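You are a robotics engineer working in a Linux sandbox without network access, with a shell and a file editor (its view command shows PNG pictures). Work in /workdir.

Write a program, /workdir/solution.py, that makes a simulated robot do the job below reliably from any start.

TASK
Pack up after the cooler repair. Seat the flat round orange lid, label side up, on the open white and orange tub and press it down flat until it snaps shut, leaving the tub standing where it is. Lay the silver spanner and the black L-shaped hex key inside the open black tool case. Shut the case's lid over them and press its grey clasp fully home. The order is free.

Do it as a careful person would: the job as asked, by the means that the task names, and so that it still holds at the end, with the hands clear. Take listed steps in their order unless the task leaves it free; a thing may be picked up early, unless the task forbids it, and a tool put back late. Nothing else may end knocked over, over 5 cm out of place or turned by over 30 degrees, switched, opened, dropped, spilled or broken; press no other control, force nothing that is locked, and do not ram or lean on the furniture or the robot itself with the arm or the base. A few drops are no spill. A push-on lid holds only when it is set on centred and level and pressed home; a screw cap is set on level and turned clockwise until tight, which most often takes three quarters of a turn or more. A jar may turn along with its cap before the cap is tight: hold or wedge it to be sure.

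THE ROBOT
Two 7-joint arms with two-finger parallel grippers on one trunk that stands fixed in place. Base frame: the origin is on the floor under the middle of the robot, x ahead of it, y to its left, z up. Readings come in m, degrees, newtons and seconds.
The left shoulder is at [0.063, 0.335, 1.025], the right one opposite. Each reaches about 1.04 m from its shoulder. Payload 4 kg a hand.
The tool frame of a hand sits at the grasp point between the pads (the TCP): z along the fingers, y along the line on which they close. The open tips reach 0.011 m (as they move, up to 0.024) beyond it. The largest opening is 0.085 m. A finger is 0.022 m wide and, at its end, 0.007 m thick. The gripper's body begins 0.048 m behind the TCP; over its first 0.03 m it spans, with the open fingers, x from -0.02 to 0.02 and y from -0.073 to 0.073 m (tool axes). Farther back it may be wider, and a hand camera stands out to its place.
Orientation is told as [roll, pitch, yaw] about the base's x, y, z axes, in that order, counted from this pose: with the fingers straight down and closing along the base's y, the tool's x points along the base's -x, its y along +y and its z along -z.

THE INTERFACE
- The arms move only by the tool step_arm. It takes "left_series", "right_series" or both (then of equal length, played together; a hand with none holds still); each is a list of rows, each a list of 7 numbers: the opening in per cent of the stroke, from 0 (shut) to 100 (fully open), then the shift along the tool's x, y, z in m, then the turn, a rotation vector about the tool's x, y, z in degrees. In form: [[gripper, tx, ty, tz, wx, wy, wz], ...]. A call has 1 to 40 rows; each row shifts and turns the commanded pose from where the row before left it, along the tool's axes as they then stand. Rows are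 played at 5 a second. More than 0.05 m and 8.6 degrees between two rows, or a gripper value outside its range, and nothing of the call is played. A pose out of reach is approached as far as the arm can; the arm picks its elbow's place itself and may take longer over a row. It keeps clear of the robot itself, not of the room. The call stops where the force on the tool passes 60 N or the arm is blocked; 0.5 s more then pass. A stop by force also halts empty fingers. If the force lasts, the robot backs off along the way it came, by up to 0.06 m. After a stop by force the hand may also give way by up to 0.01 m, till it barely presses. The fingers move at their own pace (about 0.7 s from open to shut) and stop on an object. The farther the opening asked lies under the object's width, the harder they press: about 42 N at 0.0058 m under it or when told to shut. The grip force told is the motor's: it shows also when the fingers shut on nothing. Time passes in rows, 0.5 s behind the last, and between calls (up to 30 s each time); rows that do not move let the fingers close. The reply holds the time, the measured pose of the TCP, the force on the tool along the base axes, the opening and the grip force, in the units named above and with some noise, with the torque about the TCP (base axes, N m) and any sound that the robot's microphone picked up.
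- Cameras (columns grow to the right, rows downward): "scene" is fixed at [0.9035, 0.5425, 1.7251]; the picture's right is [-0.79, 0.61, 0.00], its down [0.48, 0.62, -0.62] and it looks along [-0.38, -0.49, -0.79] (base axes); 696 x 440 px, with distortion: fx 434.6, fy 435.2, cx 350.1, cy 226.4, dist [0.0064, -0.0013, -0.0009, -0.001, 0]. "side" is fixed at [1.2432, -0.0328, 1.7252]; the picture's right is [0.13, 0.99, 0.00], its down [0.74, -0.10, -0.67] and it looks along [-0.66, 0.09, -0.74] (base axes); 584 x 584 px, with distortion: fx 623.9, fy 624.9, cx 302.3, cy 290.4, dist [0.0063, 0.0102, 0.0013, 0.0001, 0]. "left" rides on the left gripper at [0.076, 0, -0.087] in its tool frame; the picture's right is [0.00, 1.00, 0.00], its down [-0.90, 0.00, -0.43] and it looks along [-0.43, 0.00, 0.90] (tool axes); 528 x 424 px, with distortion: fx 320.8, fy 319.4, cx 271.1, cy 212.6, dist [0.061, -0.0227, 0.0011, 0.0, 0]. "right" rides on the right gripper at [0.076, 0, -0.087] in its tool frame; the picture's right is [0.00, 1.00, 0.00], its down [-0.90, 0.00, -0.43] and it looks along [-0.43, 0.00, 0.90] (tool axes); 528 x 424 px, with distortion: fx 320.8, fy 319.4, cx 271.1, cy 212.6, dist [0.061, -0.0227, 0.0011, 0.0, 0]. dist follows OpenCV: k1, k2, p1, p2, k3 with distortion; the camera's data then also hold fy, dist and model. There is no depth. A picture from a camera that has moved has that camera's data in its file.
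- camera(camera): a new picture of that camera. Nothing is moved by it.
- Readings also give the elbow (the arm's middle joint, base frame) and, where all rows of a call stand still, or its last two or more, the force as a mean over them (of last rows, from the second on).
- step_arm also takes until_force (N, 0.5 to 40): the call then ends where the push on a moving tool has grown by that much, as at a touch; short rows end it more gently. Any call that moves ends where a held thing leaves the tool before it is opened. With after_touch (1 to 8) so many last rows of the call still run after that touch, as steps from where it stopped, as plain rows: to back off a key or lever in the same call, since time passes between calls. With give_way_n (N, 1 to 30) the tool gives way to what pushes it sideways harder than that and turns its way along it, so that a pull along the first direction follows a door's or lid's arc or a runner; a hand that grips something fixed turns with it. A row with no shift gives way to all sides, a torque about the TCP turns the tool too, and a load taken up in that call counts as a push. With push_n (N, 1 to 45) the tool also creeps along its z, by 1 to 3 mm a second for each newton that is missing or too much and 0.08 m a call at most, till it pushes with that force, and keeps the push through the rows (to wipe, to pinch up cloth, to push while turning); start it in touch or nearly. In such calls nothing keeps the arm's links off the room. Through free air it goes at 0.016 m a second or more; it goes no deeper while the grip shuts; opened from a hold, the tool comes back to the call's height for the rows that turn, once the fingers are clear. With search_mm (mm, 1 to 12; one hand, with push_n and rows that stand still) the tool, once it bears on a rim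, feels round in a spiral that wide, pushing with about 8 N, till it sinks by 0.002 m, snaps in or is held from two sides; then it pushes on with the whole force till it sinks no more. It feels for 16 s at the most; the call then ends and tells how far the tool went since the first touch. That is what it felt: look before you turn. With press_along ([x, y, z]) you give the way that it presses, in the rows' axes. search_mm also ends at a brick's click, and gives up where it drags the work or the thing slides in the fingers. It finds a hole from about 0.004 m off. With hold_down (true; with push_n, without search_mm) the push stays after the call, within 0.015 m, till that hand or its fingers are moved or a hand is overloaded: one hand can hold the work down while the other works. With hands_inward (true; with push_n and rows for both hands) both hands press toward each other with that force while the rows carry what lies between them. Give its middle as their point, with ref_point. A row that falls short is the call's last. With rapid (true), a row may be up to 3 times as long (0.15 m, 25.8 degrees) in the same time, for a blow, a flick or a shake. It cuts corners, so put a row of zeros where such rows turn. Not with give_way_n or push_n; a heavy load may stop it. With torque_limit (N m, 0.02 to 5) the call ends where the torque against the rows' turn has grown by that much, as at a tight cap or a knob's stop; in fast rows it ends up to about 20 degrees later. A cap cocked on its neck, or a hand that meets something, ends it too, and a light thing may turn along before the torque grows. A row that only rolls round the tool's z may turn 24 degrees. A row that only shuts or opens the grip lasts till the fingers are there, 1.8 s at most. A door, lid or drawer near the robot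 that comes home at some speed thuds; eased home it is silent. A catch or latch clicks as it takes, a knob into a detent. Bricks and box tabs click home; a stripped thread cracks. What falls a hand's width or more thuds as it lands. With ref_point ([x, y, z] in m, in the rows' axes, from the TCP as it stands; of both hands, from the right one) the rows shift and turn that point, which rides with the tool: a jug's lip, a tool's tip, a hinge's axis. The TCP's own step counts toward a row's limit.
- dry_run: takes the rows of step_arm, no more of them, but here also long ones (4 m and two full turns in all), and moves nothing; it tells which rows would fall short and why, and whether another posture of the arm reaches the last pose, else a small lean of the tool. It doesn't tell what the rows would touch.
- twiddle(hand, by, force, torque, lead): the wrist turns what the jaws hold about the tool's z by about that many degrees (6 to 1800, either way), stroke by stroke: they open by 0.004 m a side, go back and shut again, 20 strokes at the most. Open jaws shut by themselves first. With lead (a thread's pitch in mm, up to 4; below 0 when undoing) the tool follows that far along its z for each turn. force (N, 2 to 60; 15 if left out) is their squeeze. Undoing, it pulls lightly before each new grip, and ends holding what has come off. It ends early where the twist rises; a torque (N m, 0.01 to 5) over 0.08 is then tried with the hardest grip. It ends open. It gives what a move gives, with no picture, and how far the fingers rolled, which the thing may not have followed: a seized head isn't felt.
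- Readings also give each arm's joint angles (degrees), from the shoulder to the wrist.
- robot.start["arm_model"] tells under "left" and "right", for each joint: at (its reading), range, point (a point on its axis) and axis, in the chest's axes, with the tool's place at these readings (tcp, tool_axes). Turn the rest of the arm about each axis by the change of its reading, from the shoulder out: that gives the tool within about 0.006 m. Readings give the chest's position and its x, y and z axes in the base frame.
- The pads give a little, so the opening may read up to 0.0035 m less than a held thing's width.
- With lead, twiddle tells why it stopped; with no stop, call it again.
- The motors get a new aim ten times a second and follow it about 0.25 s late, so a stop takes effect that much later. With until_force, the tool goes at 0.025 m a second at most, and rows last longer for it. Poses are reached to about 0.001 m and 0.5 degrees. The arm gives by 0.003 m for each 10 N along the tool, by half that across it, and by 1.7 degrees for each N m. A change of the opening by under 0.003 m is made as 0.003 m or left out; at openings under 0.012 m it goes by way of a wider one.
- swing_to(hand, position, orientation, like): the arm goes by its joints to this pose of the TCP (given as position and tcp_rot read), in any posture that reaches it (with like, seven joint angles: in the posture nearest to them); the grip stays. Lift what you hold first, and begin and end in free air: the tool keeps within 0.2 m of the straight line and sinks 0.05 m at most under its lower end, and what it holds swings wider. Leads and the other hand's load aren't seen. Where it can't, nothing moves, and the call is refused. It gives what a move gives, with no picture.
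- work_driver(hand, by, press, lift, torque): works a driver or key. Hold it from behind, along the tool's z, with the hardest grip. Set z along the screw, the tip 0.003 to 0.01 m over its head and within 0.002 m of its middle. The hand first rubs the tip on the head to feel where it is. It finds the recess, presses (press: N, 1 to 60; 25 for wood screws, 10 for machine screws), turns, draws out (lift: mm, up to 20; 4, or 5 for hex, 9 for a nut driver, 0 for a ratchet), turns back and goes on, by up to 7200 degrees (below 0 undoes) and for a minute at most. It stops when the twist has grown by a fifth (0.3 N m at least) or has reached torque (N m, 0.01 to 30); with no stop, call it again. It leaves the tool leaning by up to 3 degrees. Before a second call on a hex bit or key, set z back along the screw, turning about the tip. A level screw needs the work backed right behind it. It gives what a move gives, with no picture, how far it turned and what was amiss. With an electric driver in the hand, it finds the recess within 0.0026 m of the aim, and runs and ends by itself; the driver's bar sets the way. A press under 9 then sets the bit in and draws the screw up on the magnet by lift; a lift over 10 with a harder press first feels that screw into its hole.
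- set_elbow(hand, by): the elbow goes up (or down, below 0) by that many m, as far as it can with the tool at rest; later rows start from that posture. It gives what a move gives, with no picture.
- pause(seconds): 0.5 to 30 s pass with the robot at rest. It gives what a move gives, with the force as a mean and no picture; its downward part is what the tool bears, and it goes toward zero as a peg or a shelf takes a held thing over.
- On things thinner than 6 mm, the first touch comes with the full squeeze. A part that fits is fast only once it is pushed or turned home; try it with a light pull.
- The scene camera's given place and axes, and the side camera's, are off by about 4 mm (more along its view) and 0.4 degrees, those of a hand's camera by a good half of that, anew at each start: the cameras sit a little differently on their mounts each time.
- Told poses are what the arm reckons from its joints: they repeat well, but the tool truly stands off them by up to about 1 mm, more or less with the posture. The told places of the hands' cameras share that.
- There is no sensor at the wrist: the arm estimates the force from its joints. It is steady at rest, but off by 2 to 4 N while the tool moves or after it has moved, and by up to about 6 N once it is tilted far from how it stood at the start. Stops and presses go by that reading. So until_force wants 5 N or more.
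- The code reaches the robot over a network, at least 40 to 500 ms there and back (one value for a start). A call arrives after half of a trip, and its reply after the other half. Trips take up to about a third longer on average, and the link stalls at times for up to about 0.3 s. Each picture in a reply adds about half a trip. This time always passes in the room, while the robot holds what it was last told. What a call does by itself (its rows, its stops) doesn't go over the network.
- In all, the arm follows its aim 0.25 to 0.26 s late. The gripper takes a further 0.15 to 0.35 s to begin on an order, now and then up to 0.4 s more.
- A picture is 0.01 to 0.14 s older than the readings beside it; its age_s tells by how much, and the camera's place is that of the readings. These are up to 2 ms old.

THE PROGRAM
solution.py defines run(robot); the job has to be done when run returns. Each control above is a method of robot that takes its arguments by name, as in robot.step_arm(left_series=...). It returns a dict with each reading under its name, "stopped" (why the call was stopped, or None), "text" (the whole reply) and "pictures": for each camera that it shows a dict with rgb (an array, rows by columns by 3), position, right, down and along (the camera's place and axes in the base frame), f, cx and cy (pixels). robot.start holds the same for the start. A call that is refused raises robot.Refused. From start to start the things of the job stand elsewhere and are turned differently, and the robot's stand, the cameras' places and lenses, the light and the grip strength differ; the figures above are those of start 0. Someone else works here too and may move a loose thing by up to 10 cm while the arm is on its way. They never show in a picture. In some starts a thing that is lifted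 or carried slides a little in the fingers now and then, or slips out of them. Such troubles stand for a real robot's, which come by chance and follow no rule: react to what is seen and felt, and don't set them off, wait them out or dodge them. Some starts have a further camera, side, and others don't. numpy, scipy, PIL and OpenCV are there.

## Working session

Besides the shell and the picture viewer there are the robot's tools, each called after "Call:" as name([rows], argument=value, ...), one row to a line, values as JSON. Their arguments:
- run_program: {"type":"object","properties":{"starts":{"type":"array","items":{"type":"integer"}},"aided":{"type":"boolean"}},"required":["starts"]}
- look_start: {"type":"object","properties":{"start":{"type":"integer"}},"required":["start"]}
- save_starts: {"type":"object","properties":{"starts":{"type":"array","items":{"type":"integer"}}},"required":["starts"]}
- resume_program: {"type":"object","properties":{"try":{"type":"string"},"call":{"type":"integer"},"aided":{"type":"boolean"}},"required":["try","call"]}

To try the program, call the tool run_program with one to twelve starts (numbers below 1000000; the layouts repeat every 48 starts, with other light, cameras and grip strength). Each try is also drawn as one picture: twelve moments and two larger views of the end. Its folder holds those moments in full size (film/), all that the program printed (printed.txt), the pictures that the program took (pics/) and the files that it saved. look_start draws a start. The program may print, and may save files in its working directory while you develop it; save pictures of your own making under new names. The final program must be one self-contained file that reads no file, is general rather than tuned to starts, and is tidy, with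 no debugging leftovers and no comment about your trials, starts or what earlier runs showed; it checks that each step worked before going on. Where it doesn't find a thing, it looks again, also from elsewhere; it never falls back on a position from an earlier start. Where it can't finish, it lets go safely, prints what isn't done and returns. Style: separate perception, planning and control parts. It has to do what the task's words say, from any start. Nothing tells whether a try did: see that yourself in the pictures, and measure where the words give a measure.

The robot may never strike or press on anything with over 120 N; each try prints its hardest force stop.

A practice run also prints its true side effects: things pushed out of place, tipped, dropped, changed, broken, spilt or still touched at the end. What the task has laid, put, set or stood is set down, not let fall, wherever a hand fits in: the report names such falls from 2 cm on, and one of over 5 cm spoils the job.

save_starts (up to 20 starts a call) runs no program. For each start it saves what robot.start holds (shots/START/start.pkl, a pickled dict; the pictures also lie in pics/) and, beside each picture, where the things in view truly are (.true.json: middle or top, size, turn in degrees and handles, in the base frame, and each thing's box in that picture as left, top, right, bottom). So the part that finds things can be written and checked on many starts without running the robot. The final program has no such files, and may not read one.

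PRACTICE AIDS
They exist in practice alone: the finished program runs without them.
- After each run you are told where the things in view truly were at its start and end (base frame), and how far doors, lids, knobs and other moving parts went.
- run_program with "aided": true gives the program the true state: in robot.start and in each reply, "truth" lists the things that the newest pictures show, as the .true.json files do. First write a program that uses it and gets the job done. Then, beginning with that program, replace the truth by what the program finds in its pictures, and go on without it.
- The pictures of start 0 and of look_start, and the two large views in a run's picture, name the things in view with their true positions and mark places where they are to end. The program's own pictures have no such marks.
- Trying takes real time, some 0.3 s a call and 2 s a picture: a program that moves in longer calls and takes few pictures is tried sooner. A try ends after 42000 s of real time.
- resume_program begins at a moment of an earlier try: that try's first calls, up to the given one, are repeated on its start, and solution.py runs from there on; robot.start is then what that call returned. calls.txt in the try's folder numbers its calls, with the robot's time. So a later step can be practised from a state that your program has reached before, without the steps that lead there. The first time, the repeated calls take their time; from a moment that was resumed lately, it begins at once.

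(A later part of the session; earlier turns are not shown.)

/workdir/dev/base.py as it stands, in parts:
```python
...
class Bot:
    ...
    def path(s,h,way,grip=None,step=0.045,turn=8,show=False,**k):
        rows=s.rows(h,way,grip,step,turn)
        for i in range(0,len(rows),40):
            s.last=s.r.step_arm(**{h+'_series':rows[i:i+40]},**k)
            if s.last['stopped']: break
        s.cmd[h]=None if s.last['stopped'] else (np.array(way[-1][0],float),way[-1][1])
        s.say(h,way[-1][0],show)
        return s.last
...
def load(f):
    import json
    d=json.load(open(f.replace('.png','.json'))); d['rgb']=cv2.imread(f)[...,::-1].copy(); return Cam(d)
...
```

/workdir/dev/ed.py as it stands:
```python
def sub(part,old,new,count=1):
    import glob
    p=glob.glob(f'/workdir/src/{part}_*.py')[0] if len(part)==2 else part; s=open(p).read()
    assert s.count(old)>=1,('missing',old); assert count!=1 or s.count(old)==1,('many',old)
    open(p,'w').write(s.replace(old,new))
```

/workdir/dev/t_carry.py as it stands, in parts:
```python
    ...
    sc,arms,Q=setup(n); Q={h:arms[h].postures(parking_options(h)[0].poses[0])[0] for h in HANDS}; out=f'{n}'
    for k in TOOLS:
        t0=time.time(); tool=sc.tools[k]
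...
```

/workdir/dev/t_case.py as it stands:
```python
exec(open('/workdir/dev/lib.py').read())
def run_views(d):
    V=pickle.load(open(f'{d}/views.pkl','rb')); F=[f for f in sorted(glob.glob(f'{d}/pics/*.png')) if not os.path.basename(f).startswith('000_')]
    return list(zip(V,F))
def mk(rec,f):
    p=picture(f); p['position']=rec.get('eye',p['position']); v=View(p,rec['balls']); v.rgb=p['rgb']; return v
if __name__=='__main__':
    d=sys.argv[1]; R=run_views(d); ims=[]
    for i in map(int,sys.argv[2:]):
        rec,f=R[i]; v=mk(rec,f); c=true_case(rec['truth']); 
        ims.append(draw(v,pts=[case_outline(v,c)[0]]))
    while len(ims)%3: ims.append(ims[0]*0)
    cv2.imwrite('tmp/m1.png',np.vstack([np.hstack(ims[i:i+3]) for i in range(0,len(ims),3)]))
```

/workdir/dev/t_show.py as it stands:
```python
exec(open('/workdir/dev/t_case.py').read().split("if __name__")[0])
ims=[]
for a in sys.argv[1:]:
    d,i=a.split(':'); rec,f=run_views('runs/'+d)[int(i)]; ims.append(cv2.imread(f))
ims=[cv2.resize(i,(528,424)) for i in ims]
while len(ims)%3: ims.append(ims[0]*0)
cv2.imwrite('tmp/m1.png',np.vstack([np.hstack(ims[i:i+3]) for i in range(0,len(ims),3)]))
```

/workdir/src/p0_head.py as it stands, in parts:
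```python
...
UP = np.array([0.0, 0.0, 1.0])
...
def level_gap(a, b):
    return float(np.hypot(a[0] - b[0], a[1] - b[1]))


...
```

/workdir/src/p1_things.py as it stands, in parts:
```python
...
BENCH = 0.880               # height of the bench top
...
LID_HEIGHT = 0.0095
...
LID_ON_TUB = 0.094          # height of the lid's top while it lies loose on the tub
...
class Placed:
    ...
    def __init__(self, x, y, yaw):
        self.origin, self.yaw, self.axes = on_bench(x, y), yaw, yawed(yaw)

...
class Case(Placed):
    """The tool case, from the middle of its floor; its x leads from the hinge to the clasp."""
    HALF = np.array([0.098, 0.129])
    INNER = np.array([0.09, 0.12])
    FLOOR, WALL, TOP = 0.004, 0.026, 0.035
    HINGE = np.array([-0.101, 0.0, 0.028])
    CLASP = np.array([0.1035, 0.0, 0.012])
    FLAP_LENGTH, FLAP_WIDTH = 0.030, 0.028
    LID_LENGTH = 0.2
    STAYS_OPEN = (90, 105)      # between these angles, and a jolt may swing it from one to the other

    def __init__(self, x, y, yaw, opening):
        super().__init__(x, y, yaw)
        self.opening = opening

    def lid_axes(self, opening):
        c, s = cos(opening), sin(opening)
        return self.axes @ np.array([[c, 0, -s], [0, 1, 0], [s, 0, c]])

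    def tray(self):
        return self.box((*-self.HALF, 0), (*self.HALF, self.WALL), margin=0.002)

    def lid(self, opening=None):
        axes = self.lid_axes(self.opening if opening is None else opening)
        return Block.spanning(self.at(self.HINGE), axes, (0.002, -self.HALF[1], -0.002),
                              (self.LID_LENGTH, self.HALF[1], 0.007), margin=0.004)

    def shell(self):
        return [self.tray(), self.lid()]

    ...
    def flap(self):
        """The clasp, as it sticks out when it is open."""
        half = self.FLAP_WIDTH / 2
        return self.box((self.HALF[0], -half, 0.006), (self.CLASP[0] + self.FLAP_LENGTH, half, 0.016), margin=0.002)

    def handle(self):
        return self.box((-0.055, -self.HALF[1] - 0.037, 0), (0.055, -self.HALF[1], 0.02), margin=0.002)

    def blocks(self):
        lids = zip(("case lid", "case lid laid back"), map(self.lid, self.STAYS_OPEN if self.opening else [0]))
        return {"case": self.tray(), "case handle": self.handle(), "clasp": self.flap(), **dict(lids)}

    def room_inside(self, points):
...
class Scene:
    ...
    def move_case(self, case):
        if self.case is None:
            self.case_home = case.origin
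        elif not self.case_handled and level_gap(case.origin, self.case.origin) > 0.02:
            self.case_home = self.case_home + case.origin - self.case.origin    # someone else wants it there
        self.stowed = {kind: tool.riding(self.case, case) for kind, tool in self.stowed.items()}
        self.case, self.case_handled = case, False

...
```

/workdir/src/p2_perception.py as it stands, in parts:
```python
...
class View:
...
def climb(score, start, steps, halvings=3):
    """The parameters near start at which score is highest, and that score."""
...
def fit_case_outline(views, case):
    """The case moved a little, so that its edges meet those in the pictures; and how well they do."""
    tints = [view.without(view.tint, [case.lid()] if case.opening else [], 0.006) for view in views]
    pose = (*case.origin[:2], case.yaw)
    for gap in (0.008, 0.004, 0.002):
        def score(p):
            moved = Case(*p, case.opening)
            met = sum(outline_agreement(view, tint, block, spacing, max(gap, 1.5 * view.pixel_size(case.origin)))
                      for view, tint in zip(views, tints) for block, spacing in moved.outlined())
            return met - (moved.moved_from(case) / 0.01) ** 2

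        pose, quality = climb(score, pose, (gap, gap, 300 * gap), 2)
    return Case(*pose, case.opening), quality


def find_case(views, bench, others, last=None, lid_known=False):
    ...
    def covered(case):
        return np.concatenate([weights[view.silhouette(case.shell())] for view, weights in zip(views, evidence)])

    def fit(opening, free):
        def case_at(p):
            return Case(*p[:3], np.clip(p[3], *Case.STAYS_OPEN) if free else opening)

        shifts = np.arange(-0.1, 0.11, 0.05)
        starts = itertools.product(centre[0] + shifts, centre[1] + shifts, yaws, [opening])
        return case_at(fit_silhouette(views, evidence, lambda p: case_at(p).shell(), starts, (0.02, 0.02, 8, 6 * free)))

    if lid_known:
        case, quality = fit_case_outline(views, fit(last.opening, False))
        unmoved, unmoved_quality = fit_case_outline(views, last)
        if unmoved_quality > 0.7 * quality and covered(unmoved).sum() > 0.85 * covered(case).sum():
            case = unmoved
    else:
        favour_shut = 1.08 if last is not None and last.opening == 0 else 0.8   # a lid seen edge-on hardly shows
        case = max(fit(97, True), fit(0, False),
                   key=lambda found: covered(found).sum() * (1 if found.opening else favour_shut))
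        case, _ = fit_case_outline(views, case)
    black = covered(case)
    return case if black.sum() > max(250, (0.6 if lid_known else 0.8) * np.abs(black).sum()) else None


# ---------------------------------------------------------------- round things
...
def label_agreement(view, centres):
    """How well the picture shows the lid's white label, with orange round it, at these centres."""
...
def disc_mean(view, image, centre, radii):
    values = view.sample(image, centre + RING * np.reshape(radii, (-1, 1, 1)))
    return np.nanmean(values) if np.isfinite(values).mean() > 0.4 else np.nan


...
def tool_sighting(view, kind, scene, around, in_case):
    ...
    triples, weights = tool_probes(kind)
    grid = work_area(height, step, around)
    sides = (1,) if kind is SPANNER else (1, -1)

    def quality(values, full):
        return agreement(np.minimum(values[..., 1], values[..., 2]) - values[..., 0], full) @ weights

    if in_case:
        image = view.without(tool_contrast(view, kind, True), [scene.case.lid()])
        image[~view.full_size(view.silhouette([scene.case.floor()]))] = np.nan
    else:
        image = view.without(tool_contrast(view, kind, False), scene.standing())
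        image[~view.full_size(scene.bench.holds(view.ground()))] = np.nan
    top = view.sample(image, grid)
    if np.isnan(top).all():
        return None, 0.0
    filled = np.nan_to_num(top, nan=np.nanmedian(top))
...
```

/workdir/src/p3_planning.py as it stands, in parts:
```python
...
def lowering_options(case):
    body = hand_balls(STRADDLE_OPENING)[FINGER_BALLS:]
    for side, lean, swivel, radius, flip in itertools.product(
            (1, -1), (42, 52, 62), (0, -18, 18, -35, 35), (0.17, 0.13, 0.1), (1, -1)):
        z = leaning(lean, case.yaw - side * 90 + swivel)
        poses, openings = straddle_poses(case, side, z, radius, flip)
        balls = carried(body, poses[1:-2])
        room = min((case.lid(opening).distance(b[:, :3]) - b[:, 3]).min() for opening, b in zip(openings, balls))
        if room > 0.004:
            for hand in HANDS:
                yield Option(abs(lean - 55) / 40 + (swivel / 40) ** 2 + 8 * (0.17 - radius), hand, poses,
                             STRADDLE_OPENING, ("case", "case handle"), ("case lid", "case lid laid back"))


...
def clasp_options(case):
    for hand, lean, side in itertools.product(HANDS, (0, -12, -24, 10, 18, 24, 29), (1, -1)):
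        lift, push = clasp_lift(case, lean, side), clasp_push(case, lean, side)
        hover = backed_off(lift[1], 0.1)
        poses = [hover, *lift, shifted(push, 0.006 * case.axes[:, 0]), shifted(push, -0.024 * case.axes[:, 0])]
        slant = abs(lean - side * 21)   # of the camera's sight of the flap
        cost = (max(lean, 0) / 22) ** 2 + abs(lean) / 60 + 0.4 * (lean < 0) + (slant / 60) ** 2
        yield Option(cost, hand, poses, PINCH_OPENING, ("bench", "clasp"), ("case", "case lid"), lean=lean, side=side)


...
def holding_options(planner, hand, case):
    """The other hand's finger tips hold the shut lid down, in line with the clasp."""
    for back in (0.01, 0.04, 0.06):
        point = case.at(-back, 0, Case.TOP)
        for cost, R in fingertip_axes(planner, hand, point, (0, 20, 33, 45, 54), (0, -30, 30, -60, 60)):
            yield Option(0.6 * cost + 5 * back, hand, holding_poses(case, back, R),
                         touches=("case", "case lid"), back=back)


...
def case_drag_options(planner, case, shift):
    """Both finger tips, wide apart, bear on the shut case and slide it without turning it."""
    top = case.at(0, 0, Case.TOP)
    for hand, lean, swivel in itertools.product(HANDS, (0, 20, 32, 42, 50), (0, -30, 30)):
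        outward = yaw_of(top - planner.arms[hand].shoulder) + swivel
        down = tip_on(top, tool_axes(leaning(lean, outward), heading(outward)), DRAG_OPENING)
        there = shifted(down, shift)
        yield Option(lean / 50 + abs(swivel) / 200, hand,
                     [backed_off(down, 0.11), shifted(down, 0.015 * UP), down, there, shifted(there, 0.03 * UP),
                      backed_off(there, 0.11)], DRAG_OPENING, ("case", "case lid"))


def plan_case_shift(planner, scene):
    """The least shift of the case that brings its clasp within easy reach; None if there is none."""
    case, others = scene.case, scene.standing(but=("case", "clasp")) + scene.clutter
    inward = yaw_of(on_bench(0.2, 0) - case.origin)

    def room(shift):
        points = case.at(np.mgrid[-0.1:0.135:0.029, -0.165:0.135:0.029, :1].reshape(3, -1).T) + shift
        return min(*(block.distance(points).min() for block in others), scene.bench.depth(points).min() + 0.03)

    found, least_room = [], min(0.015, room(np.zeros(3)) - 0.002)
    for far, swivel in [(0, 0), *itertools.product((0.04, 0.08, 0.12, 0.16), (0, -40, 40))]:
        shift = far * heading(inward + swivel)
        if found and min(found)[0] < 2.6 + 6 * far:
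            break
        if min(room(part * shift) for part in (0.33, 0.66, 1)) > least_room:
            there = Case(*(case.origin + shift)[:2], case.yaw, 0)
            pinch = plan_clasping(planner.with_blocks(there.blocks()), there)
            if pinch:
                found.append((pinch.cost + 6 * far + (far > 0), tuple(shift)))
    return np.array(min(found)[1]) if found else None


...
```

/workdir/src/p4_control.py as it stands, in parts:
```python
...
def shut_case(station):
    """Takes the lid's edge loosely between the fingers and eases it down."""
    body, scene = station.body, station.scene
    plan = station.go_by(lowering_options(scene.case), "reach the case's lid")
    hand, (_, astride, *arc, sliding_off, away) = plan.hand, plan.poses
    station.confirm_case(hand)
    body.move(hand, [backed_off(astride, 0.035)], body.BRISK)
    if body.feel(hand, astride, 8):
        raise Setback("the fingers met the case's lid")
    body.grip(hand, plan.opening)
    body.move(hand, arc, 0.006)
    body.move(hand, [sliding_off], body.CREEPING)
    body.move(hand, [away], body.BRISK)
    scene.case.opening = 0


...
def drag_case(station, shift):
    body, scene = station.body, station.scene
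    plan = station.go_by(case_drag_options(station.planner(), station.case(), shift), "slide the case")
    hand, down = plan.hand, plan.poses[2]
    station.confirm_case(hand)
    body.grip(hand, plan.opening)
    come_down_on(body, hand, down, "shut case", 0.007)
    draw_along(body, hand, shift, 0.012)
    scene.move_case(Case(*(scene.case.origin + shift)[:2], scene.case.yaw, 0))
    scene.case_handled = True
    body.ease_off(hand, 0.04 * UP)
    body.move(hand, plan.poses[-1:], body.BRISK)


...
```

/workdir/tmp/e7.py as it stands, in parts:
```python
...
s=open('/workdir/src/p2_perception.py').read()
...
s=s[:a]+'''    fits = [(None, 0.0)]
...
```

```bash
cd /workdir && cat > dev/e12.py <<'EOF'
exec(open('/workdir/dev/ed.py').read())
sub('p1','''    def __init__(self, x, y, yaw, opening):
        super().__init__(x, y, yaw)
        self.opening = opening
''','''    def __init__(self, x, y, yaw, opening, opening_in_doubt=False):
        super().__init__(x, y, yaw)
        self.opening, self.opening_in_doubt = opening, opening_in_doubt

    def put(self, x, y, yaw):
        return Case(x, y, yaw, self.opening, self.opening_in_doubt)
''')
sub('p1','''    def shell(self):
''','''    def lids(self):
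        """The lid, in all the places where it may be."""
        return [self.lid(opening) for opening in (self.STAYS_OPEN if self.opening_in_doubt else [self.opening])]

    def shell(self):
''')
sub('p1','''        lids = zip(("case lid", "case lid laid back"), map(self.lid, self.STAYS_OPEN if self.opening else [0]))
        return {"case": self.tray(), "case handle": self.handle(), "clasp": self.flap(), **dict(lids)}
''','''        lids = self.lids()
        return {"case": self.tray(), "case handle": self.handle(), "clasp": self.flap(),
                "case lid": lids[0], "case lid laid back": lids[-1]}
''')
sub('p2','[case.lid()] if case.opening else [], 0.006)','case.lids() if case.opening else [], 0.006)')
sub('p2','moved = Case(*p, case.opening)','moved = case.put(*p)')
sub('p2','return Case(*pose, case.opening), quality','return case.put(*pose), quality')
sub('p2','''        case, quality = fit_case_outline(views, fit(last.opening, False))
''','''        rough = fit(last.opening, False)
        case, quality = fit_case_outline(views, last.put(*rough.origin[:2], rough.yaw))
''')
sub('p2','''        case, _ = fit_case_outline(views, case)
    black''','''        case, _ = fit_case_outline(views, case)
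        if case.opening:
            upright, laid_back = (covered(Case(*case.origin[:2], case.yaw, end)).sum() for end in Case.STAYS_OPEN)
            case.opening_in_doubt = covered(case).sum() - min(upright, laid_back) < 70
    black''')
sub('p2','True), [scene.case.lid()])','True), scene.case.lids())')
sub('p3','''ignores''','''ignores''',0)
sub('p3','("case", "case lid"), lean=lean, side=side)','("case", *Case.LIDS), lean=lean, side=side)')
sub('p3','''STRADDLE_OPENING, ("case", "case handle"), ("case lid", "case lid laid back"))''','''STRADDLE_OPENING, ("case", "case handle"), Case.LIDS)''')
sub('p3','touches=("case", "case lid"), back=back)','touches=("case", *Case.LIDS), back=back)')
sub('p3','DRAG_OPENING, ("case", "case lid"))','DRAG_OPENING, ("case", *Case.LIDS))')
sub('p1','''        lids = self.lids()
        return {"case": self.tray(), "case handle": self.handle(), "clasp": self.flap(),
                "case lid": lids[0], "case lid laid back": lids[-1]}
''','''        lids = dict(zip(self.LIDS, self.lids()))
        return {"case": self.tray(), "case handle": self.handle(), "clasp": self.flap(), **lids}
''')
sub('p1','''    STAYS_OPEN = (90, 105)      # between these angles, and a jolt may swing it from one to the other
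''','''    STAYS_OPEN = (90, 105)      # the lid stands by itself between these angles
    LIDS = ("case lid", "case lid laid back")   # names of the blocks for those two places of the lid
''')
sub('p4','''    scene.case.opening = 0
''','''    scene.case = Case(*scene.case.origin[:2], scene.case.yaw, 0)
''')
sub('p4','''scene.move_case(Case(*(scene.case.origin + shift)[:2], scene.case.yaw, 0))''','''scene.move_case(scene.case.put(*(scene.case.origin + shift)[:2], scene.case.yaw))''')
sub('p3','''there = Case(*(case.origin + shift)[:2], case.yaw, 0)''','''there = case.put(*(case.origin + shift)[:2], case.yaw)''')
EOF
python3 dev/e12.py && grep -n "case lid\|LIDS" src/*.py; (python3 dev/t_carry.py 2 3 4 10 12 20 22 31 32 34)
```

```text
src/p1_things.py:84:    LIDS = ("case lid", "case lid laid back")   # names of the blocks for those two places of the lid
src/p1_things.py:130:        lids = dict(zip(self.LIDS, self.lids()))
src/p3_planning.py:626:                             STRADDLE_OPENING, ("case", "case handle"), Case.LIDS)
src/p3_planning.py:664:        yield Option(cost, hand, poses, PINCH_OPENING, ("bench", "clasp"), ("case", *Case.LIDS), lean=lean, side=side)
src/p3_planning.py:678:                         touches=("case", *Case.LIDS), back=back)
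src/p3_planning.py:710:                      backed_off(there, 0.11)], DRAG_OPENING, ("case", *Case.LIDS))
2 | s r lean -28 low risk 0.4 depth 0.14 cost 0.7+1.9 3s | h r lean -22 low risk 0.3 depth 0.09 cost 0.6+2.3 3s
3 | s r lean 22 HIGH risk 1.3 depth 0.14 cost 0.9+2.7 3s | h r lean 22 HIGH risk 3.6 depth 0.08 cost 0.6+5.0 8s
4 | s r lean -22 low risk 0.3 depth 0.14 cost 0.6+1.4 3s | h r lean 22 low risk 0.5 depth 0.10 cost 0.6+1.7 3s
10 | s r lean 22 round risk 0.4 depth 0.18 cost 0.6+1.4 1s | h r lean -22 low risk 0.3 depth 0.16 cost 0.6+2.0 2s
12 | s r lean 22 HIGH risk 1.7 depth 0.13 cost 0.6+2.8 4s | h r lean -28 HIGH risk 3.1 depth 0.09 cost 0.9+5.2 8s
20 | s r lean 0 low risk 0.2 depth 0.17 cost 0.0+1.1 2s | h r lean 0 low risk 0.5 depth 0.13 cost 0.0+1.8 3s
22 | s r lean -22 HIGH risk 1.3 depth 0.21 cost 0.6+2.2 9s | h r lean -28 HIGH risk 0.9 depth 0.22 cost 0.8+2.6 7s
31 | s r lean 22 low risk 0.3 depth 0.15 cost 0.6+1.2 3s | h r lean 0 low risk 0.4 depth 0.10 cost 0.0+2.2 3s
32 | s l lean 28 HIGH risk 1.8 depth 0.05 cost 0.8+3.3 5s | h l lean 28 HIGH risk 1.9 depth 0.11 cost 1.0+4.6 6s
34 NONE 0s | h r lean 0 low risk 0.3 depth 0.18 cost 0.0+1.2 4s
```

```bash
cd /workdir && sed -i 's/    for k in TOOLS:/    for k in TOOLS:\n        if os.environ.get("JOLT") and (k is HEX_KEY or os.environ["JOLT"]=="2"): sc.case.opening=105/' dev/t_carry.py && (JOLT=1 python3 dev/t_carry.py 3 5 6 11 12 13 14 15 16 17 18 > tmp/a.txt & JOLT=1 python3 dev/t_carry.py 21 22 23 24 25 26 27 28 29 30 32 33 35 > tmp/b.txt; wait; cat tmp/a.txt tmp/b.txt)
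```

```text
3 | s r lean 22 HIGH risk 1.3 depth 0.14 cost 0.9+2.7 4s | h r lean 22 HIGH risk 3.8 depth 0.08 cost 0.6+5.2 9s
5 | s r lean 22 HIGH risk 1.2 depth 0.19 cost 0.6+2.2 5s | h relay r lean -35 low risk 0.1 depth 0.10 cost 1.0+1.6 | h r lean -35 HIGH risk 2.6 depth 0.03 cost 1.5+5.0 13s
6 | s r lean -22 round risk 0.7 depth 0.07 cost 0.6+1.6 3s | h r lean -22 round risk 0.5 depth 0.10 cost 0.6+1.9 3s
11 | s r lean -22 HIGH risk 1.5 depth 0.16 cost 0.6+2.8 4s | h r lean -22 HIGH risk 1.9 depth 0.08 cost 0.7+3.6 14s
12 | s r lean 22 HIGH risk 1.7 depth 0.13 cost 0.6+2.8 4s | h r lean -22 HIGH risk 1.4 depth 0.10 cost 1.2+6.1 6s
13 | s r lean -22 round risk 0.4 depth 0.10 cost 0.6+1.4 3s | h r lean 22 round risk 0.3 depth 0.10 cost 0.6+1.3 2s
14 | s r lean 0 low risk 0.3 depth 0.21 cost 0.0+1.3 1s | h r lean 0 low risk 0.3 depth 0.08 cost 0.0+1.8 3s
15 | s r lean 35 low risk 0.4 depth 0.24 cost 0.9+1.6 2s | h r lean 28 low risk 0.6 depth 0.08 cost 0.7+3.1 2s
16 | s r lean 22 low risk 0.4 depth 0.23 cost 0.6+1.7 2s | h r lean 35 low risk 0.3 depth 0.20 cost 1.0+1.7 2s
17 | s r lean 0 low risk 0.4 depth 0.11 cost 0.4+1.6 4s | h r lean 0 low risk 0.6 depth 0.05 cost 0.1+2.3 3s
18 | s r lean -22 low risk 0.4 depth 0.24 cost 0.7+1.4 6s | h r lean 0 low risk 0.4 depth 0.12 cost 0.0+1.6 4s
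21 RAKE | s r lean 0 low risk 0.2 depth 0.12 cost 0.0+1.3 3s | h r lean 0 round risk 0.4 depth 0.06 cost 0.0+1.8 3s
22 | s r lean -22 HIGH risk 1.3 depth 0.21 cost 0.6+2.2 8s | h relay r lean -35 low risk 0.1 depth 0.13 cost 1.2+0.9 | h r lean -35 HIGH risk 1.1 depth 0.13 cost 1.0+2.7 11s
23 | s r lean -22 low risk 0.4 depth 0.19 cost 0.6+1.5 3s | h r lean 28 low risk 0.4 depth 0.25 cost 0.7+1.8 2s
24 RAKE | s r lean 0 round risk 0.3 depth 0.09 cost 0.6+1.3 4s | h r lean 0 round risk 0.2 depth 0.07 cost 0.0+2.4 3s
25 | s r lean 28 round risk 1.0 depth 0.05 cost 0.8+2.5 1s | h r lean -35 round risk 0.7 depth 0.08 cost 1.0+2.0 2s
26 | s r lean 22 low risk 0.3 depth 0.18 cost 0.6+1.3 2s | h r lean 0 low risk 0.4 depth 0.09 cost 0.0+2.0 2s
27 | s r lean 0 low risk 0.4 depth 0.16 cost 0.0+1.3 2s | h r lean 0 low risk 0.4 depth 0.10 cost 0.0+2.0 2s
28 | s r lean 35 low risk 0.3 depth 0.14 cost 0.9+1.8 4s | h r lean 0 low risk 0.3 depth 0.10 cost 0.0+2.0 3s
29 | s r lean 0 low risk 0.5 depth 0.21 cost 0.0+1.5 3s | h l lean 0 low risk 0.2 depth 0.15 cost 0.1+1.2 3s
30 | s r lean 0 low risk 0.2 depth 0.10 cost 0.0+1.6 3s | h r lean -22 low risk 0.3 depth 0.17 cost 0.6+1.3 6s
32 | s l lean 28 HIGH risk 1.8 depth 0.05 cost 0.8+3.3 5s | h l lean 28 round risk 0.2 depth 0.25 cost 1.0+2.0 4s
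33 | s r lean 22 low risk 0.4 depth 0.17 cost 0.6+1.2 1s | h r lean 0 low risk 0.3 depth 0.14 cost 0.0+2.0 3s
35 | s r lean 22 low risk 0.4 depth 0.25 cost 0.6+1.4 3s | h r lean -28 low risk 0.4 depth 0.11 cost 0.8+2.0 3s
```

```bash
cd /workdir && cat dev/t_lid.py; grep -n "VIEW\|SETBACK\|find_lid" runs/030_start3/trace.txt | sed -n '60,100p' | cut -c1-200; python3 dev/t_show.py 030_start4:50 030_start3:47 030_start3:48 030_start3:49 030_start3:50 030_start3:51
```

```text
exec(open('/workdir/dev/diag.py').read())
for n in map(int,sys.argv[1:]):
    sc,arms,Q=setup(n); Q={h:arms[h].postures(parking_options(h)[0].poses[0])[0] for h in HANDS}
    sc.case.opening=0; P=Planner(arms,sc,Q); t=time.time()
    goal=plan_lid_slide(P,sc)
    if goal is None: print(n,'no slide'); continue
    sc.lid=goal; P=Planner(arms,sc,Q); g=plan_lid_grip(P,sc.bench,goal,sc.tub); pose=g.poses[1]; ih=(goal-pose.p)@pose.R
    sc.lid=None; P=Planner(arms,sc,Q).supposing(g.hand,g.postures[-1]); pl=P.best(lid_place_options(g.hand,sc.tub,ih,pose.R))
    P2=P.supposing(g.hand,pl.postures[0]); b=plan_watching(P2,pl,sc.tub); d=''
    if b:
        eye=b.poses[0].p+b.poses[0].R@CAMERA_PLACE; s=sc.tub-eye; d=f'far {np.linalg.norm(s):.2f} tilt {np.degrees(np.arccos(-unit(s)[2])):.0f} vs fingers {wrapped(yaw_of(s)-yaw_of(pl.poses[0].R[:,2])):.0f}'
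    print(n,g.hand,'tub',sc.tub[:2].round(2),'swing' if pl.route is not None else 'straight',b and round(b.cost,2),d,f'{time.time()-t:.1f}s',flush=True)
257:161 VIEW 47 left glance<carry_out 
258:162 VIEW 48 right glance<carry_out 
260:      find_lid None 0.1s
262:      SETBACK 2 the lid is not seen
264:163 VIEW 49 left survey<carry_out 
265:164 VIEW 50 right survey<carry_out 
268:166 VIEW 51 left survey<carry_out 
271:168 VIEW 52 left survey<carry_out 
274:170 VIEW 53 left survey<carry_out 
277:173 VIEW 54 right survey<carry_out 
279:175 VIEW 55 right survey<carry_out 
281:177 VIEW 56 scene survey<carry_out 
282:178 VIEW 57 side survey<carry_out 
284:      find_lid [0.7537 0.2738 0.8895] 0.8s
289:      SETBACK 3 no way to slide the lid
291:179 VIEW 58 left glance<carry_out 
292:180 VIEW 59 right glance<carry_out 
294:      find_lid None 0.1s
296:      SETBACK 4 the lid is not seen
298:181 VIEW 60 left survey<carry_out 
299:182 VIEW 61 right survey<carry_out 
302:184 VIEW 62 left survey<carry_out 
305:186 VIEW 63 left survey<carry_out 
308:188 VIEW 64 left survey<carry_out 
311:191 VIEW 65 right survey<carry_out 
314:194 VIEW 66 right survey<carry_out 
316:196 VIEW 67 scene survey<carry_out 
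317:197 VIEW 68 side survey<carry_out 
319:      find_lid [0.7437 0.2683 0.8895] 0.9s
324:      SETBACK 5 no way to slide the lid
326:198 VIEW 69 left glance<carry_out 
327:199 VIEW 70 right glance<carry_out 
329:      find_lid None 0.1s
331:      SETBACK 6 the lid is not seen
333:200 VIEW 71 left survey<carry_out 
334:201 VIEW 72 right survey<carry_out 
337:203 VIEW 73 left survey<carry_out 
340:205 VIEW 74 left survey<carry_out 
343:207 VIEW 75 left survey<carry_out 
346:210 VIEW 76 right survey<carry_out 
349:213 VIEW 77 right survey<carry_out 
```

View /workdir/tmp/m1.png

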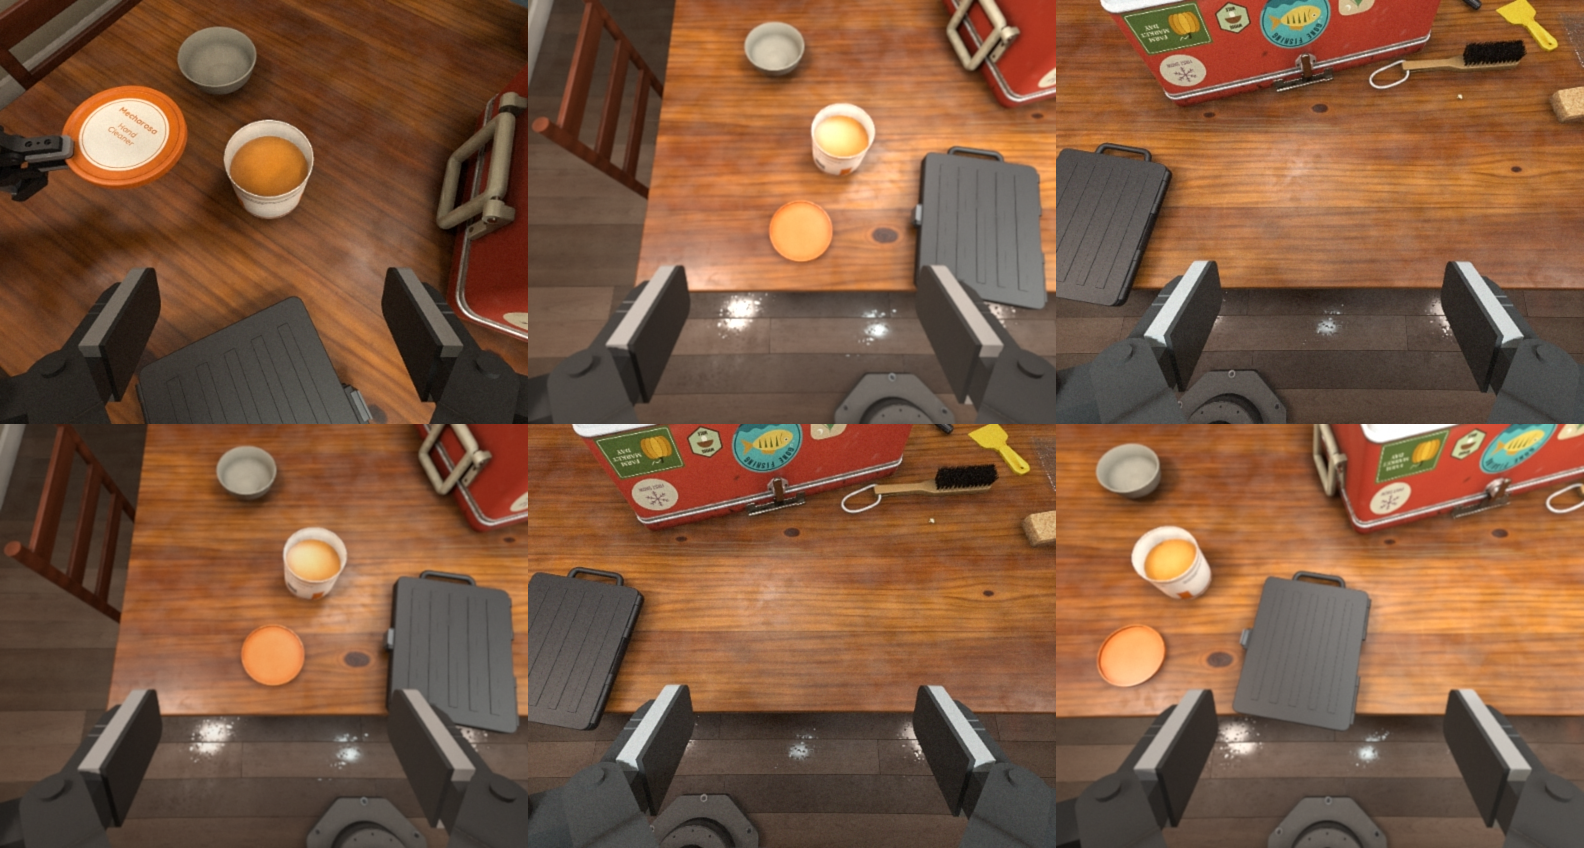

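```bash
cd /workdir && cat > dev/mk_lidset.py <<'EOF'
exec(open('/workdir/dev/t_case.py').read().split("if __name__")[0])
S=[]
for d in sorted(glob.glob('/workdir/runs/*')):
    if not os.path.exists(d+'/views.pkl'): continue
    try: R=run_views(d)
    except Exception: continue
    keys=set()
    for i,(rec,f) in enumerate(R):
        if 'eye' not in rec or 'lid' not in rec['truth'] or 'hand cleaner tub' not in rec['truth']: continue
        T=rec['truth']['lid']; key=(tuple(np.round(T['centre'],2)),tuple(np.round(rec['eye'],1)),rec['camera'])
        if key in keys: continue
        keys.add(key); S.append((os.path.basename(d),i,rec,f))
pickle.dump(S,open('/workdir/tmp/lidset.pkl','wb')); print(len(S)); print(S[-1][2]['truth']['lid'],S[-1][2]['seen'])
print({str(s[2]['truth']['lid'].get('tilt')) for s in S})
EOF
python3 dev/mk_lidset.py; grep -n "lid \[" runs/030_start3/trace.txt | tail -5 | cut -c1-260
```

```text
412
{'name': 'lid', 'centre': [0.52, 0.22, 0.885], 'size': [0.118, 0.118, 0.01], 'yaw': -90.0, 'tilt': 0, 'foot_top_z': [0.88, 0.889]} ['hand cleaner tub', 'tool case', 'tool case lid', 'tool case clasp', 'tool case', 'lid', 'stoneware bowl', 'plain end carrying handle']
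{'23', '13', '3', '2', '5', '9', '1', '180', '4', '0'}
319:      find_lid [0.7437 0.2683 0.8895] 0.9s
355:      find_lid [0.7437 0.2683 0.8895] 0.8s
389:      find_lid [0.7437 0.2681 0.8895] 0.8s
426:      find_lid [0.7438 0.2683 0.8895] 0.7s
461:      find_lid [0.7438 0.2683 0.8895] 0.8s
```

```bash
cd /workdir && cat > dev/t_lidfeat.py <<'EOF'
exec(open('/workdir/dev/t_case.py').read().split("if __name__")[0])
rows=[]
def feats(v,c):
    return [disc_mean(v,im,c,r) for r in([0.02,0.03],[0.047,0.052],[0.064,0.07]) for im in(v.pale,v.warm,v.tint,v.bright,v.crimson)]
for d,i,rec,f in pickle.load(open('/workdir/tmp/lidset.pkl','rb')):
    T=rec['truth']['lid']
    if 'lid' not in rec['seen']: continue
    v=mk(rec,f); c=np.array(T['centre'])+0.0047*UP
    if T['tilt']==180: rows.append(('flip',d,i,rec['camera'],feats(v,c))); continue
    p,q=climb(lambda p:label_agreement(v,c+[*p,0]),(0,0),(0.003,0.003),2)
    if q>0.4: rows.append(('lid',d,i,rec['camera'],feats(v,c+[*p,0])))
    if 'stoneware bowl' in rec['truth']:
        b=np.array(rec['truth']['stoneware bowl']['centre']); b[2]=BENCH+0.03
        for h in (LID_HEIGHT,LID_ON_TUB,0.16):
            cc=v.eye+(b-v.eye)*(BENCH+h-v.eye[2])/(b[2]-v.eye[2]); p,q=climb(lambda p:label_agreement(v,cc+[*p,0]),(0,0),(0.004,0.004),2)
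            if q>0.35: rows.append(('bowl',d,i,rec['camera'],feats(v,cc+[*p,0])))
    if c[2]<BENCH+0.03 or level_gap(c,rec['truth']['hand cleaner tub']['centre'])>0.1:
        b=np.array(rec['truth']['hand cleaner tub']['centre']); b[2]=BENCH+0.07
        for h in (LID_HEIGHT,LID_ON_TUB,0.16):
            cc=v.eye+(b-v.eye)*(BENCH+h-v.eye[2])/(b[2]-v.eye[2]); p,q=climb(lambda p:label_agreement(v,cc+[*p,0]),(0,0),(0.008,0.008),2)
            if q>0.35: rows.append(('tub',d,i,rec['camera'],feats(v,cc+[*p,0])))
pickle.dump(rows,open('/workdir/tmp/lidfeat.pkl','wb'))
names=[f'{a}-{b}' for a in('disc','ring','out') for b in('pale','warm','tint','bright','crim')]
for k in('lid','flip','bowl','tub'):
    F=np.array([r[4] for r in rows if r[0]==k]); print(k,len(F))
    if len(F):
        for j,n in enumerate(names): print('   ',n,np.nanpercentile(F[:,j],[0,5,50,95,100]).round(2))
EOF
python3 dev/t_lidfeat.py 2>&1 | grep -v Warn
```

```text
lid 114
    disc-pale [1.2  1.33 1.58 1.85 2.01]
    disc-warm [-0.09  0.    0.09  0.56  0.64]
    disc-tint [-0.03  0.01  0.04  0.21  0.26]
    disc-bright [1.23 1.38 1.68 2.07 2.37]
    disc-crim [-2.06 -1.9  -1.61 -1.34 -1.22]
    ring-pale [0.22 0.26 0.41 0.71 0.79]
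    ring-warm [0.92 1.28 2.02 2.41 2.53]
    ring-tint [0.61 0.83 1.41 1.79 1.92]
    ring-bright [1.23 1.34 1.59 1.88 2.02]
    ring-crim [-0.86 -0.69 -0.27 -0.01  0.04]
    out-pale [0.21 0.3  0.39 0.47 0.57]
    out-warm [0.58 0.67 0.87 1.02 1.2 ]
    out-tint [0.68 0.74 0.91 1.12 1.23]
    out-bright [0.61 0.7  0.91 1.04 1.12]
    out-crim [-0.46 -0.4  -0.28 -0.17 -0.08]
flip 0
bowl 34
    disc-pale [0.82 0.83 0.9  0.98 1.03]
    disc-warm [0.09 0.1  0.26 0.4  0.43]
    disc-tint [0.06 0.07 0.18 0.27 0.28]
    disc-bright [0.98 1.01 1.06 1.14 1.16]
    disc-crim [-1.13 -1.07 -0.97 -0.92 -0.9 ]
    ring-pale [0.22 0.23 0.27 0.57 0.65]
    ring-warm [0.23 0.33 0.76 0.86 0.88]
    ring-tint [0.35 0.44 0.94 1.06 1.13]
    ring-bright [0.71 0.72 0.78 0.92 0.98]
    ring-crim [-0.7  -0.59 -0.23 -0.15 -0.15]
    out-pale [0.2  0.2  0.24 0.43 0.47]
    out-warm [0.46 0.69 0.91 1.02 1.1 ]
    out-tint [0.68 0.87 1.08 1.14 1.16]
    out-bright [0.73 0.75 0.83 0.97 1.04]
    out-crim [-0.49 -0.39 -0.16 -0.1  -0.09]
tub 3
    disc-pale [1.03 1.03 1.07 1.09 1.09]
    disc-warm [0.82 0.83 0.92 0.98 0.98]
    disc-tint [0.46 0.46 0.48 0.51 0.52]
    disc-bright [1.52 1.53 1.64 1.66 1.66]
    disc-crim [-1.07 -1.07 -1.05 -1.01 -1.01]
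    ring-pale [0.55 0.55 0.57 0.62 0.62]
    ring-warm [1.21 1.21 1.23 1.29 1.3 ]
    ring-tint [0.86 0.87 0.91 0.97 0.98]
    ring-bright [1.31 1.31 1.33 1.34 1.34]
    ring-crim [-0.55 -0.54 -0.49 -0.47 -0.47]
    out-pale [0.48 0.48 0.49 0.5  0.5 ]
    out-warm [0.97 0.99 1.13 1.16 1.16]
    out-tint [0.89 0.89 0.96 0.97 0.97]
    out-bright [1.08 1.09 1.16 1.18 1.18]
    out-crim [-0.39 -0.39 -0.38 -0.37 -0.37]
```

```bash
cd /workdir && cat > dev/t_flip.py <<'EOF'
exec(open('/workdir/dev/t_case.py').read().split("if __name__")[0])
R=run_views('runs/030_start3')
for i in range(42,58): print(i,R[i][0]['camera'],R[i][0]['truth']['lid'],'lid' in R[i][0]['seen'])
EOF
python3 dev/t_flip.py; sed -n 225,258p runs/030_start3/trace.txt | cut -c1-220
```

```text
42 right {'name': 'lid', 'centre': [0.57, 0.32, 0.885], 'size': [0.118, 0.118, 0.01], 'yaw': -90.0, 'tilt': 0, 'foot_top_z': [0.88, 0.889]} False
43 left {'name': 'lid', 'centre': [0.57, 0.32, 0.885], 'size': [0.118, 0.118, 0.01], 'yaw': -90.0, 'tilt': 0, 'foot_top_z': [0.88, 0.889]} False
44 right {'name': 'lid', 'centre': [0.57, 0.32, 0.885], 'size': [0.118, 0.118, 0.01], 'yaw': -90.0, 'tilt': 0, 'foot_top_z': [0.88, 0.889]} False
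45 left {'name': 'lid', 'centre': [0.57, 0.32, 0.885], 'size': [0.118, 0.118, 0.01], 'yaw': -90.0, 'tilt': 0, 'foot_top_z': [0.88, 0.889]} True
46 left {'name': 'lid', 'centre': [0.512, 0.322, 0.885], 'size': [0.118, 0.118, 0.01], 'yaw': -90.0, 'tilt': 0, 'foot_top_z': [0.88, 0.889]} True
47 left {'name': 'lid', 'centre': [0.589, 0.356, 0.885], 'size': [0.118, 0.118, 0.01], 'yaw': -10.0, 'tilt': 180, 'foot_top_z': [0.88, 0.889]} False
48 right {'name': 'lid', 'centre': [0.589, 0.356, 0.885], 'size': [0.118, 0.118, 0.01], 'yaw': -10.0, 'tilt': 180, 'foot_top_z': [0.88, 0.889]} False
49 left {'name': 'lid', 'centre': [0.589, 0.356, 0.885], 'size': [0.118, 0.118, 0.01], 'yaw': -10.0, 'tilt': 180, 'foot_top_z': [0.88, 0.889]} False
50 right {'name': 'lid', 'centre': [0.589, 0.356, 0.885], 'size': [0.118, 0.118, 0.01], 'yaw': -10.0, 'tilt': 180, 'foot_top_z': [0.88, 0.889]} False
51 left {'name': 'lid', 'centre': [0.589, 0.356, 0.885], 'size': [0.118, 0.118, 0.01], 'yaw': -10.0, 'tilt': 180, 'foot_top_z': [0.88, 0.889]} False
52 left {'name': 'lid', 'centre': [0.589, 0.356, 0.885], 'size': [0.118, 0.118, 0.01], 'yaw': -10.0, 'tilt': 180, 'foot_top_z': [0.88, 0.889]} False
53 left {'name': 'lid', 'centre': [0.589, 0.356, 0.885], 'size': [0.118, 0.118, 0.01], 'yaw': -10.0, 'tilt': 180, 'foot_top_z': [0.88, 0.889]} False
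54 right {'name': 'lid', 'centre': [0.589, 0.356, 0.885], 'size': [0.118, 0.118, 0.01], 'yaw': -10.0, 'tilt': 180, 'foot_top_z': [0.88, 0.889]} False
55 right {'name': 'lid', 'centre': [0.589, 0.356, 0.885], 'size': [0.118, 0.118, 0.01], 'yaw': -10.0, 'tilt': 180, 'foot_top_z': [0.88, 0.889]} False
56 scene {'name': 'lid', 'centre': [0.589, 0.356, 0.885], 'size': [0.118, 0.118, 0.01], 'yaw': -10.0, 'tilt': 180, 'foot_top_z': [0.88, 0.889]} False
57 side {'name': 'lid', 'centre': [0.589, 0.356, 0.885], 'size': [0.118, 0.118, 0.01], 'yaw': -10.0, 'tilt': 180, 'foot_top_z': [0.88, 0.889]} False
      plan_lid_slide [0.5073 0.3227 0.8895] 1.1s
139 288 move<travel<go l [0.5687, 0.3226, 1.0325] F [-1.3, -2.3, 1.2] w 0.0853   
      find_mount [-3.6  1.5  8.4] 0.34 0.0s
140 VIEW 45 left slide_lid<seal_tub<carry_out 
      find_lid [0.5711 0.3212 0.8895] 0.1s
      find_bench_edge [0.4818 0.652 ] 0.1  0.0s
141 290 grip<slide_lid<seal_tub l [0.5684, 0.3226, 1.0322] F [-1.7, -0.9, 0.7] w 0.0   
142 292 move<come_down_on<slide_lid l [0.5712, 0.3205, 0.929] F [0.5, -2.1, 0.0] w 0.0   
143 295 feel<come_down_on<slide_lid l [0.5705, 0.3206, 0.9134] F [-0.5, -1.8, 1.5] w 0.0 stopped in row 8 (left hand): the force on the tool changed by as much  
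144 298 draw_along<slide_lid<seal_tub l [0.5088, 0.3226, 0.9131] F [3.1, -1.6, 4.8] w 0.0    | lid [[0.513 0.322 0.885] -90.0 0]
145 300 move<slide_lid<seal_tub l [0.5072, 0.3233, 1.0311] F [1.2, -0.1, -2.1] w 0.0    | lid [[0.512 0.322 0.885] -90.0 0]
146 302 grip<slide_lid<seal_tub l [0.5067, 0.3229, 1.0307] F [1.5, -0.7, -2.6] w 0.0848   
      find_mount [-1.2 -4.3  8.8] 0.23 0.0s
147 VIEW 46 left slide_lid<seal_tub<carry_out 
      find_lid [0.5134 0.3231 0.8895] 0.0s
      find_bench_edge [0.4813 0.652 ] 0.1  0.0s
148 305 move<travel<go l [0.4381, 0.3611, 1.3501] F [-0.8, -1.0, 0.8] w 0.0848   
149 306 move<travel<go l [0.4405, 0.3595, 1.3497] F [-1.1, -0.9, 1.7] w 0.0848   
      plan_lid_grip right 0.78 {} 1.1s
150 311 swing<travel<go r [0.5229, -0.3056, 1.1333] F [3.0, -1.6, -2.0] w 0.0853   
151 314 swing<travel<go r [0.5529, -0.0761, 1.1253] F [2.7, -1.8, -2.3] w 0.0853   
152 316 swing<travel<go r [0.3484, 0.2466, 1.0856] F [1.5, 1.7, 0.0] w 0.0853   
153 318 swing<travel<go r [0.4027, 0.2718, 0.8855] F [2.5, 2.1, 0.9] w 0.0853   
154 320 grip<take_lid<lay_lid r [0.4028, 0.2716, 0.8857] F [2.5, 2.2, 0.9] w 0.0376   
155 324 feel<take_lid<lay_lid r [0.4486, 0.2921, 0.8861] F [1.0, 1.5, 0.3] w 0.0376   
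156 326 grip<take_lid<lay_lid r [0.448, 0.2928, 0.8863] F [0.8, 1.4, 0.8] w 0.0092    | lid [[0.512 0.322 0.886] -90.0 1]
157 330 move<take_lid<lay_lid r [0.4977, 0.2924, 0.9809] F [0.3, 2.0, -1.5] w 0.0092    | lid [[0.562 0.322 0.98] -90.0 1]
158 331 move<travel<go r [0.5285, 0.2541, 1.0238] F [1.2, 1.1, 0.1] w 0.0 stopped in row 5 (right hand): the held thing left the tool; the comma   | lid [[0.599 0.357 0.906] 20.0 160]
      SETBACK 1 the right hand was stopped: stopped in row 5 (right hand): the held thing left the tool; the commanded pose is now the measured one
159 334 grip<travel<go r [0.5285, 0.254, 1.0239] F [1.4, 1.1, 0.3] w 0.0853    | lid [[0.589 0.356 0.885] -10.0 180]
160 339 move<travel<go r [0.4402, -0.3795, 1.3483] F [1.4, 0.4, -2.9] w 0.0853   
      find_mount [-0.1 -1.7 -2.6] 0.42 0.0s
161 VIEW 47 left glance<carry_out 
162 VIEW 48 right glance<carry_out 
```

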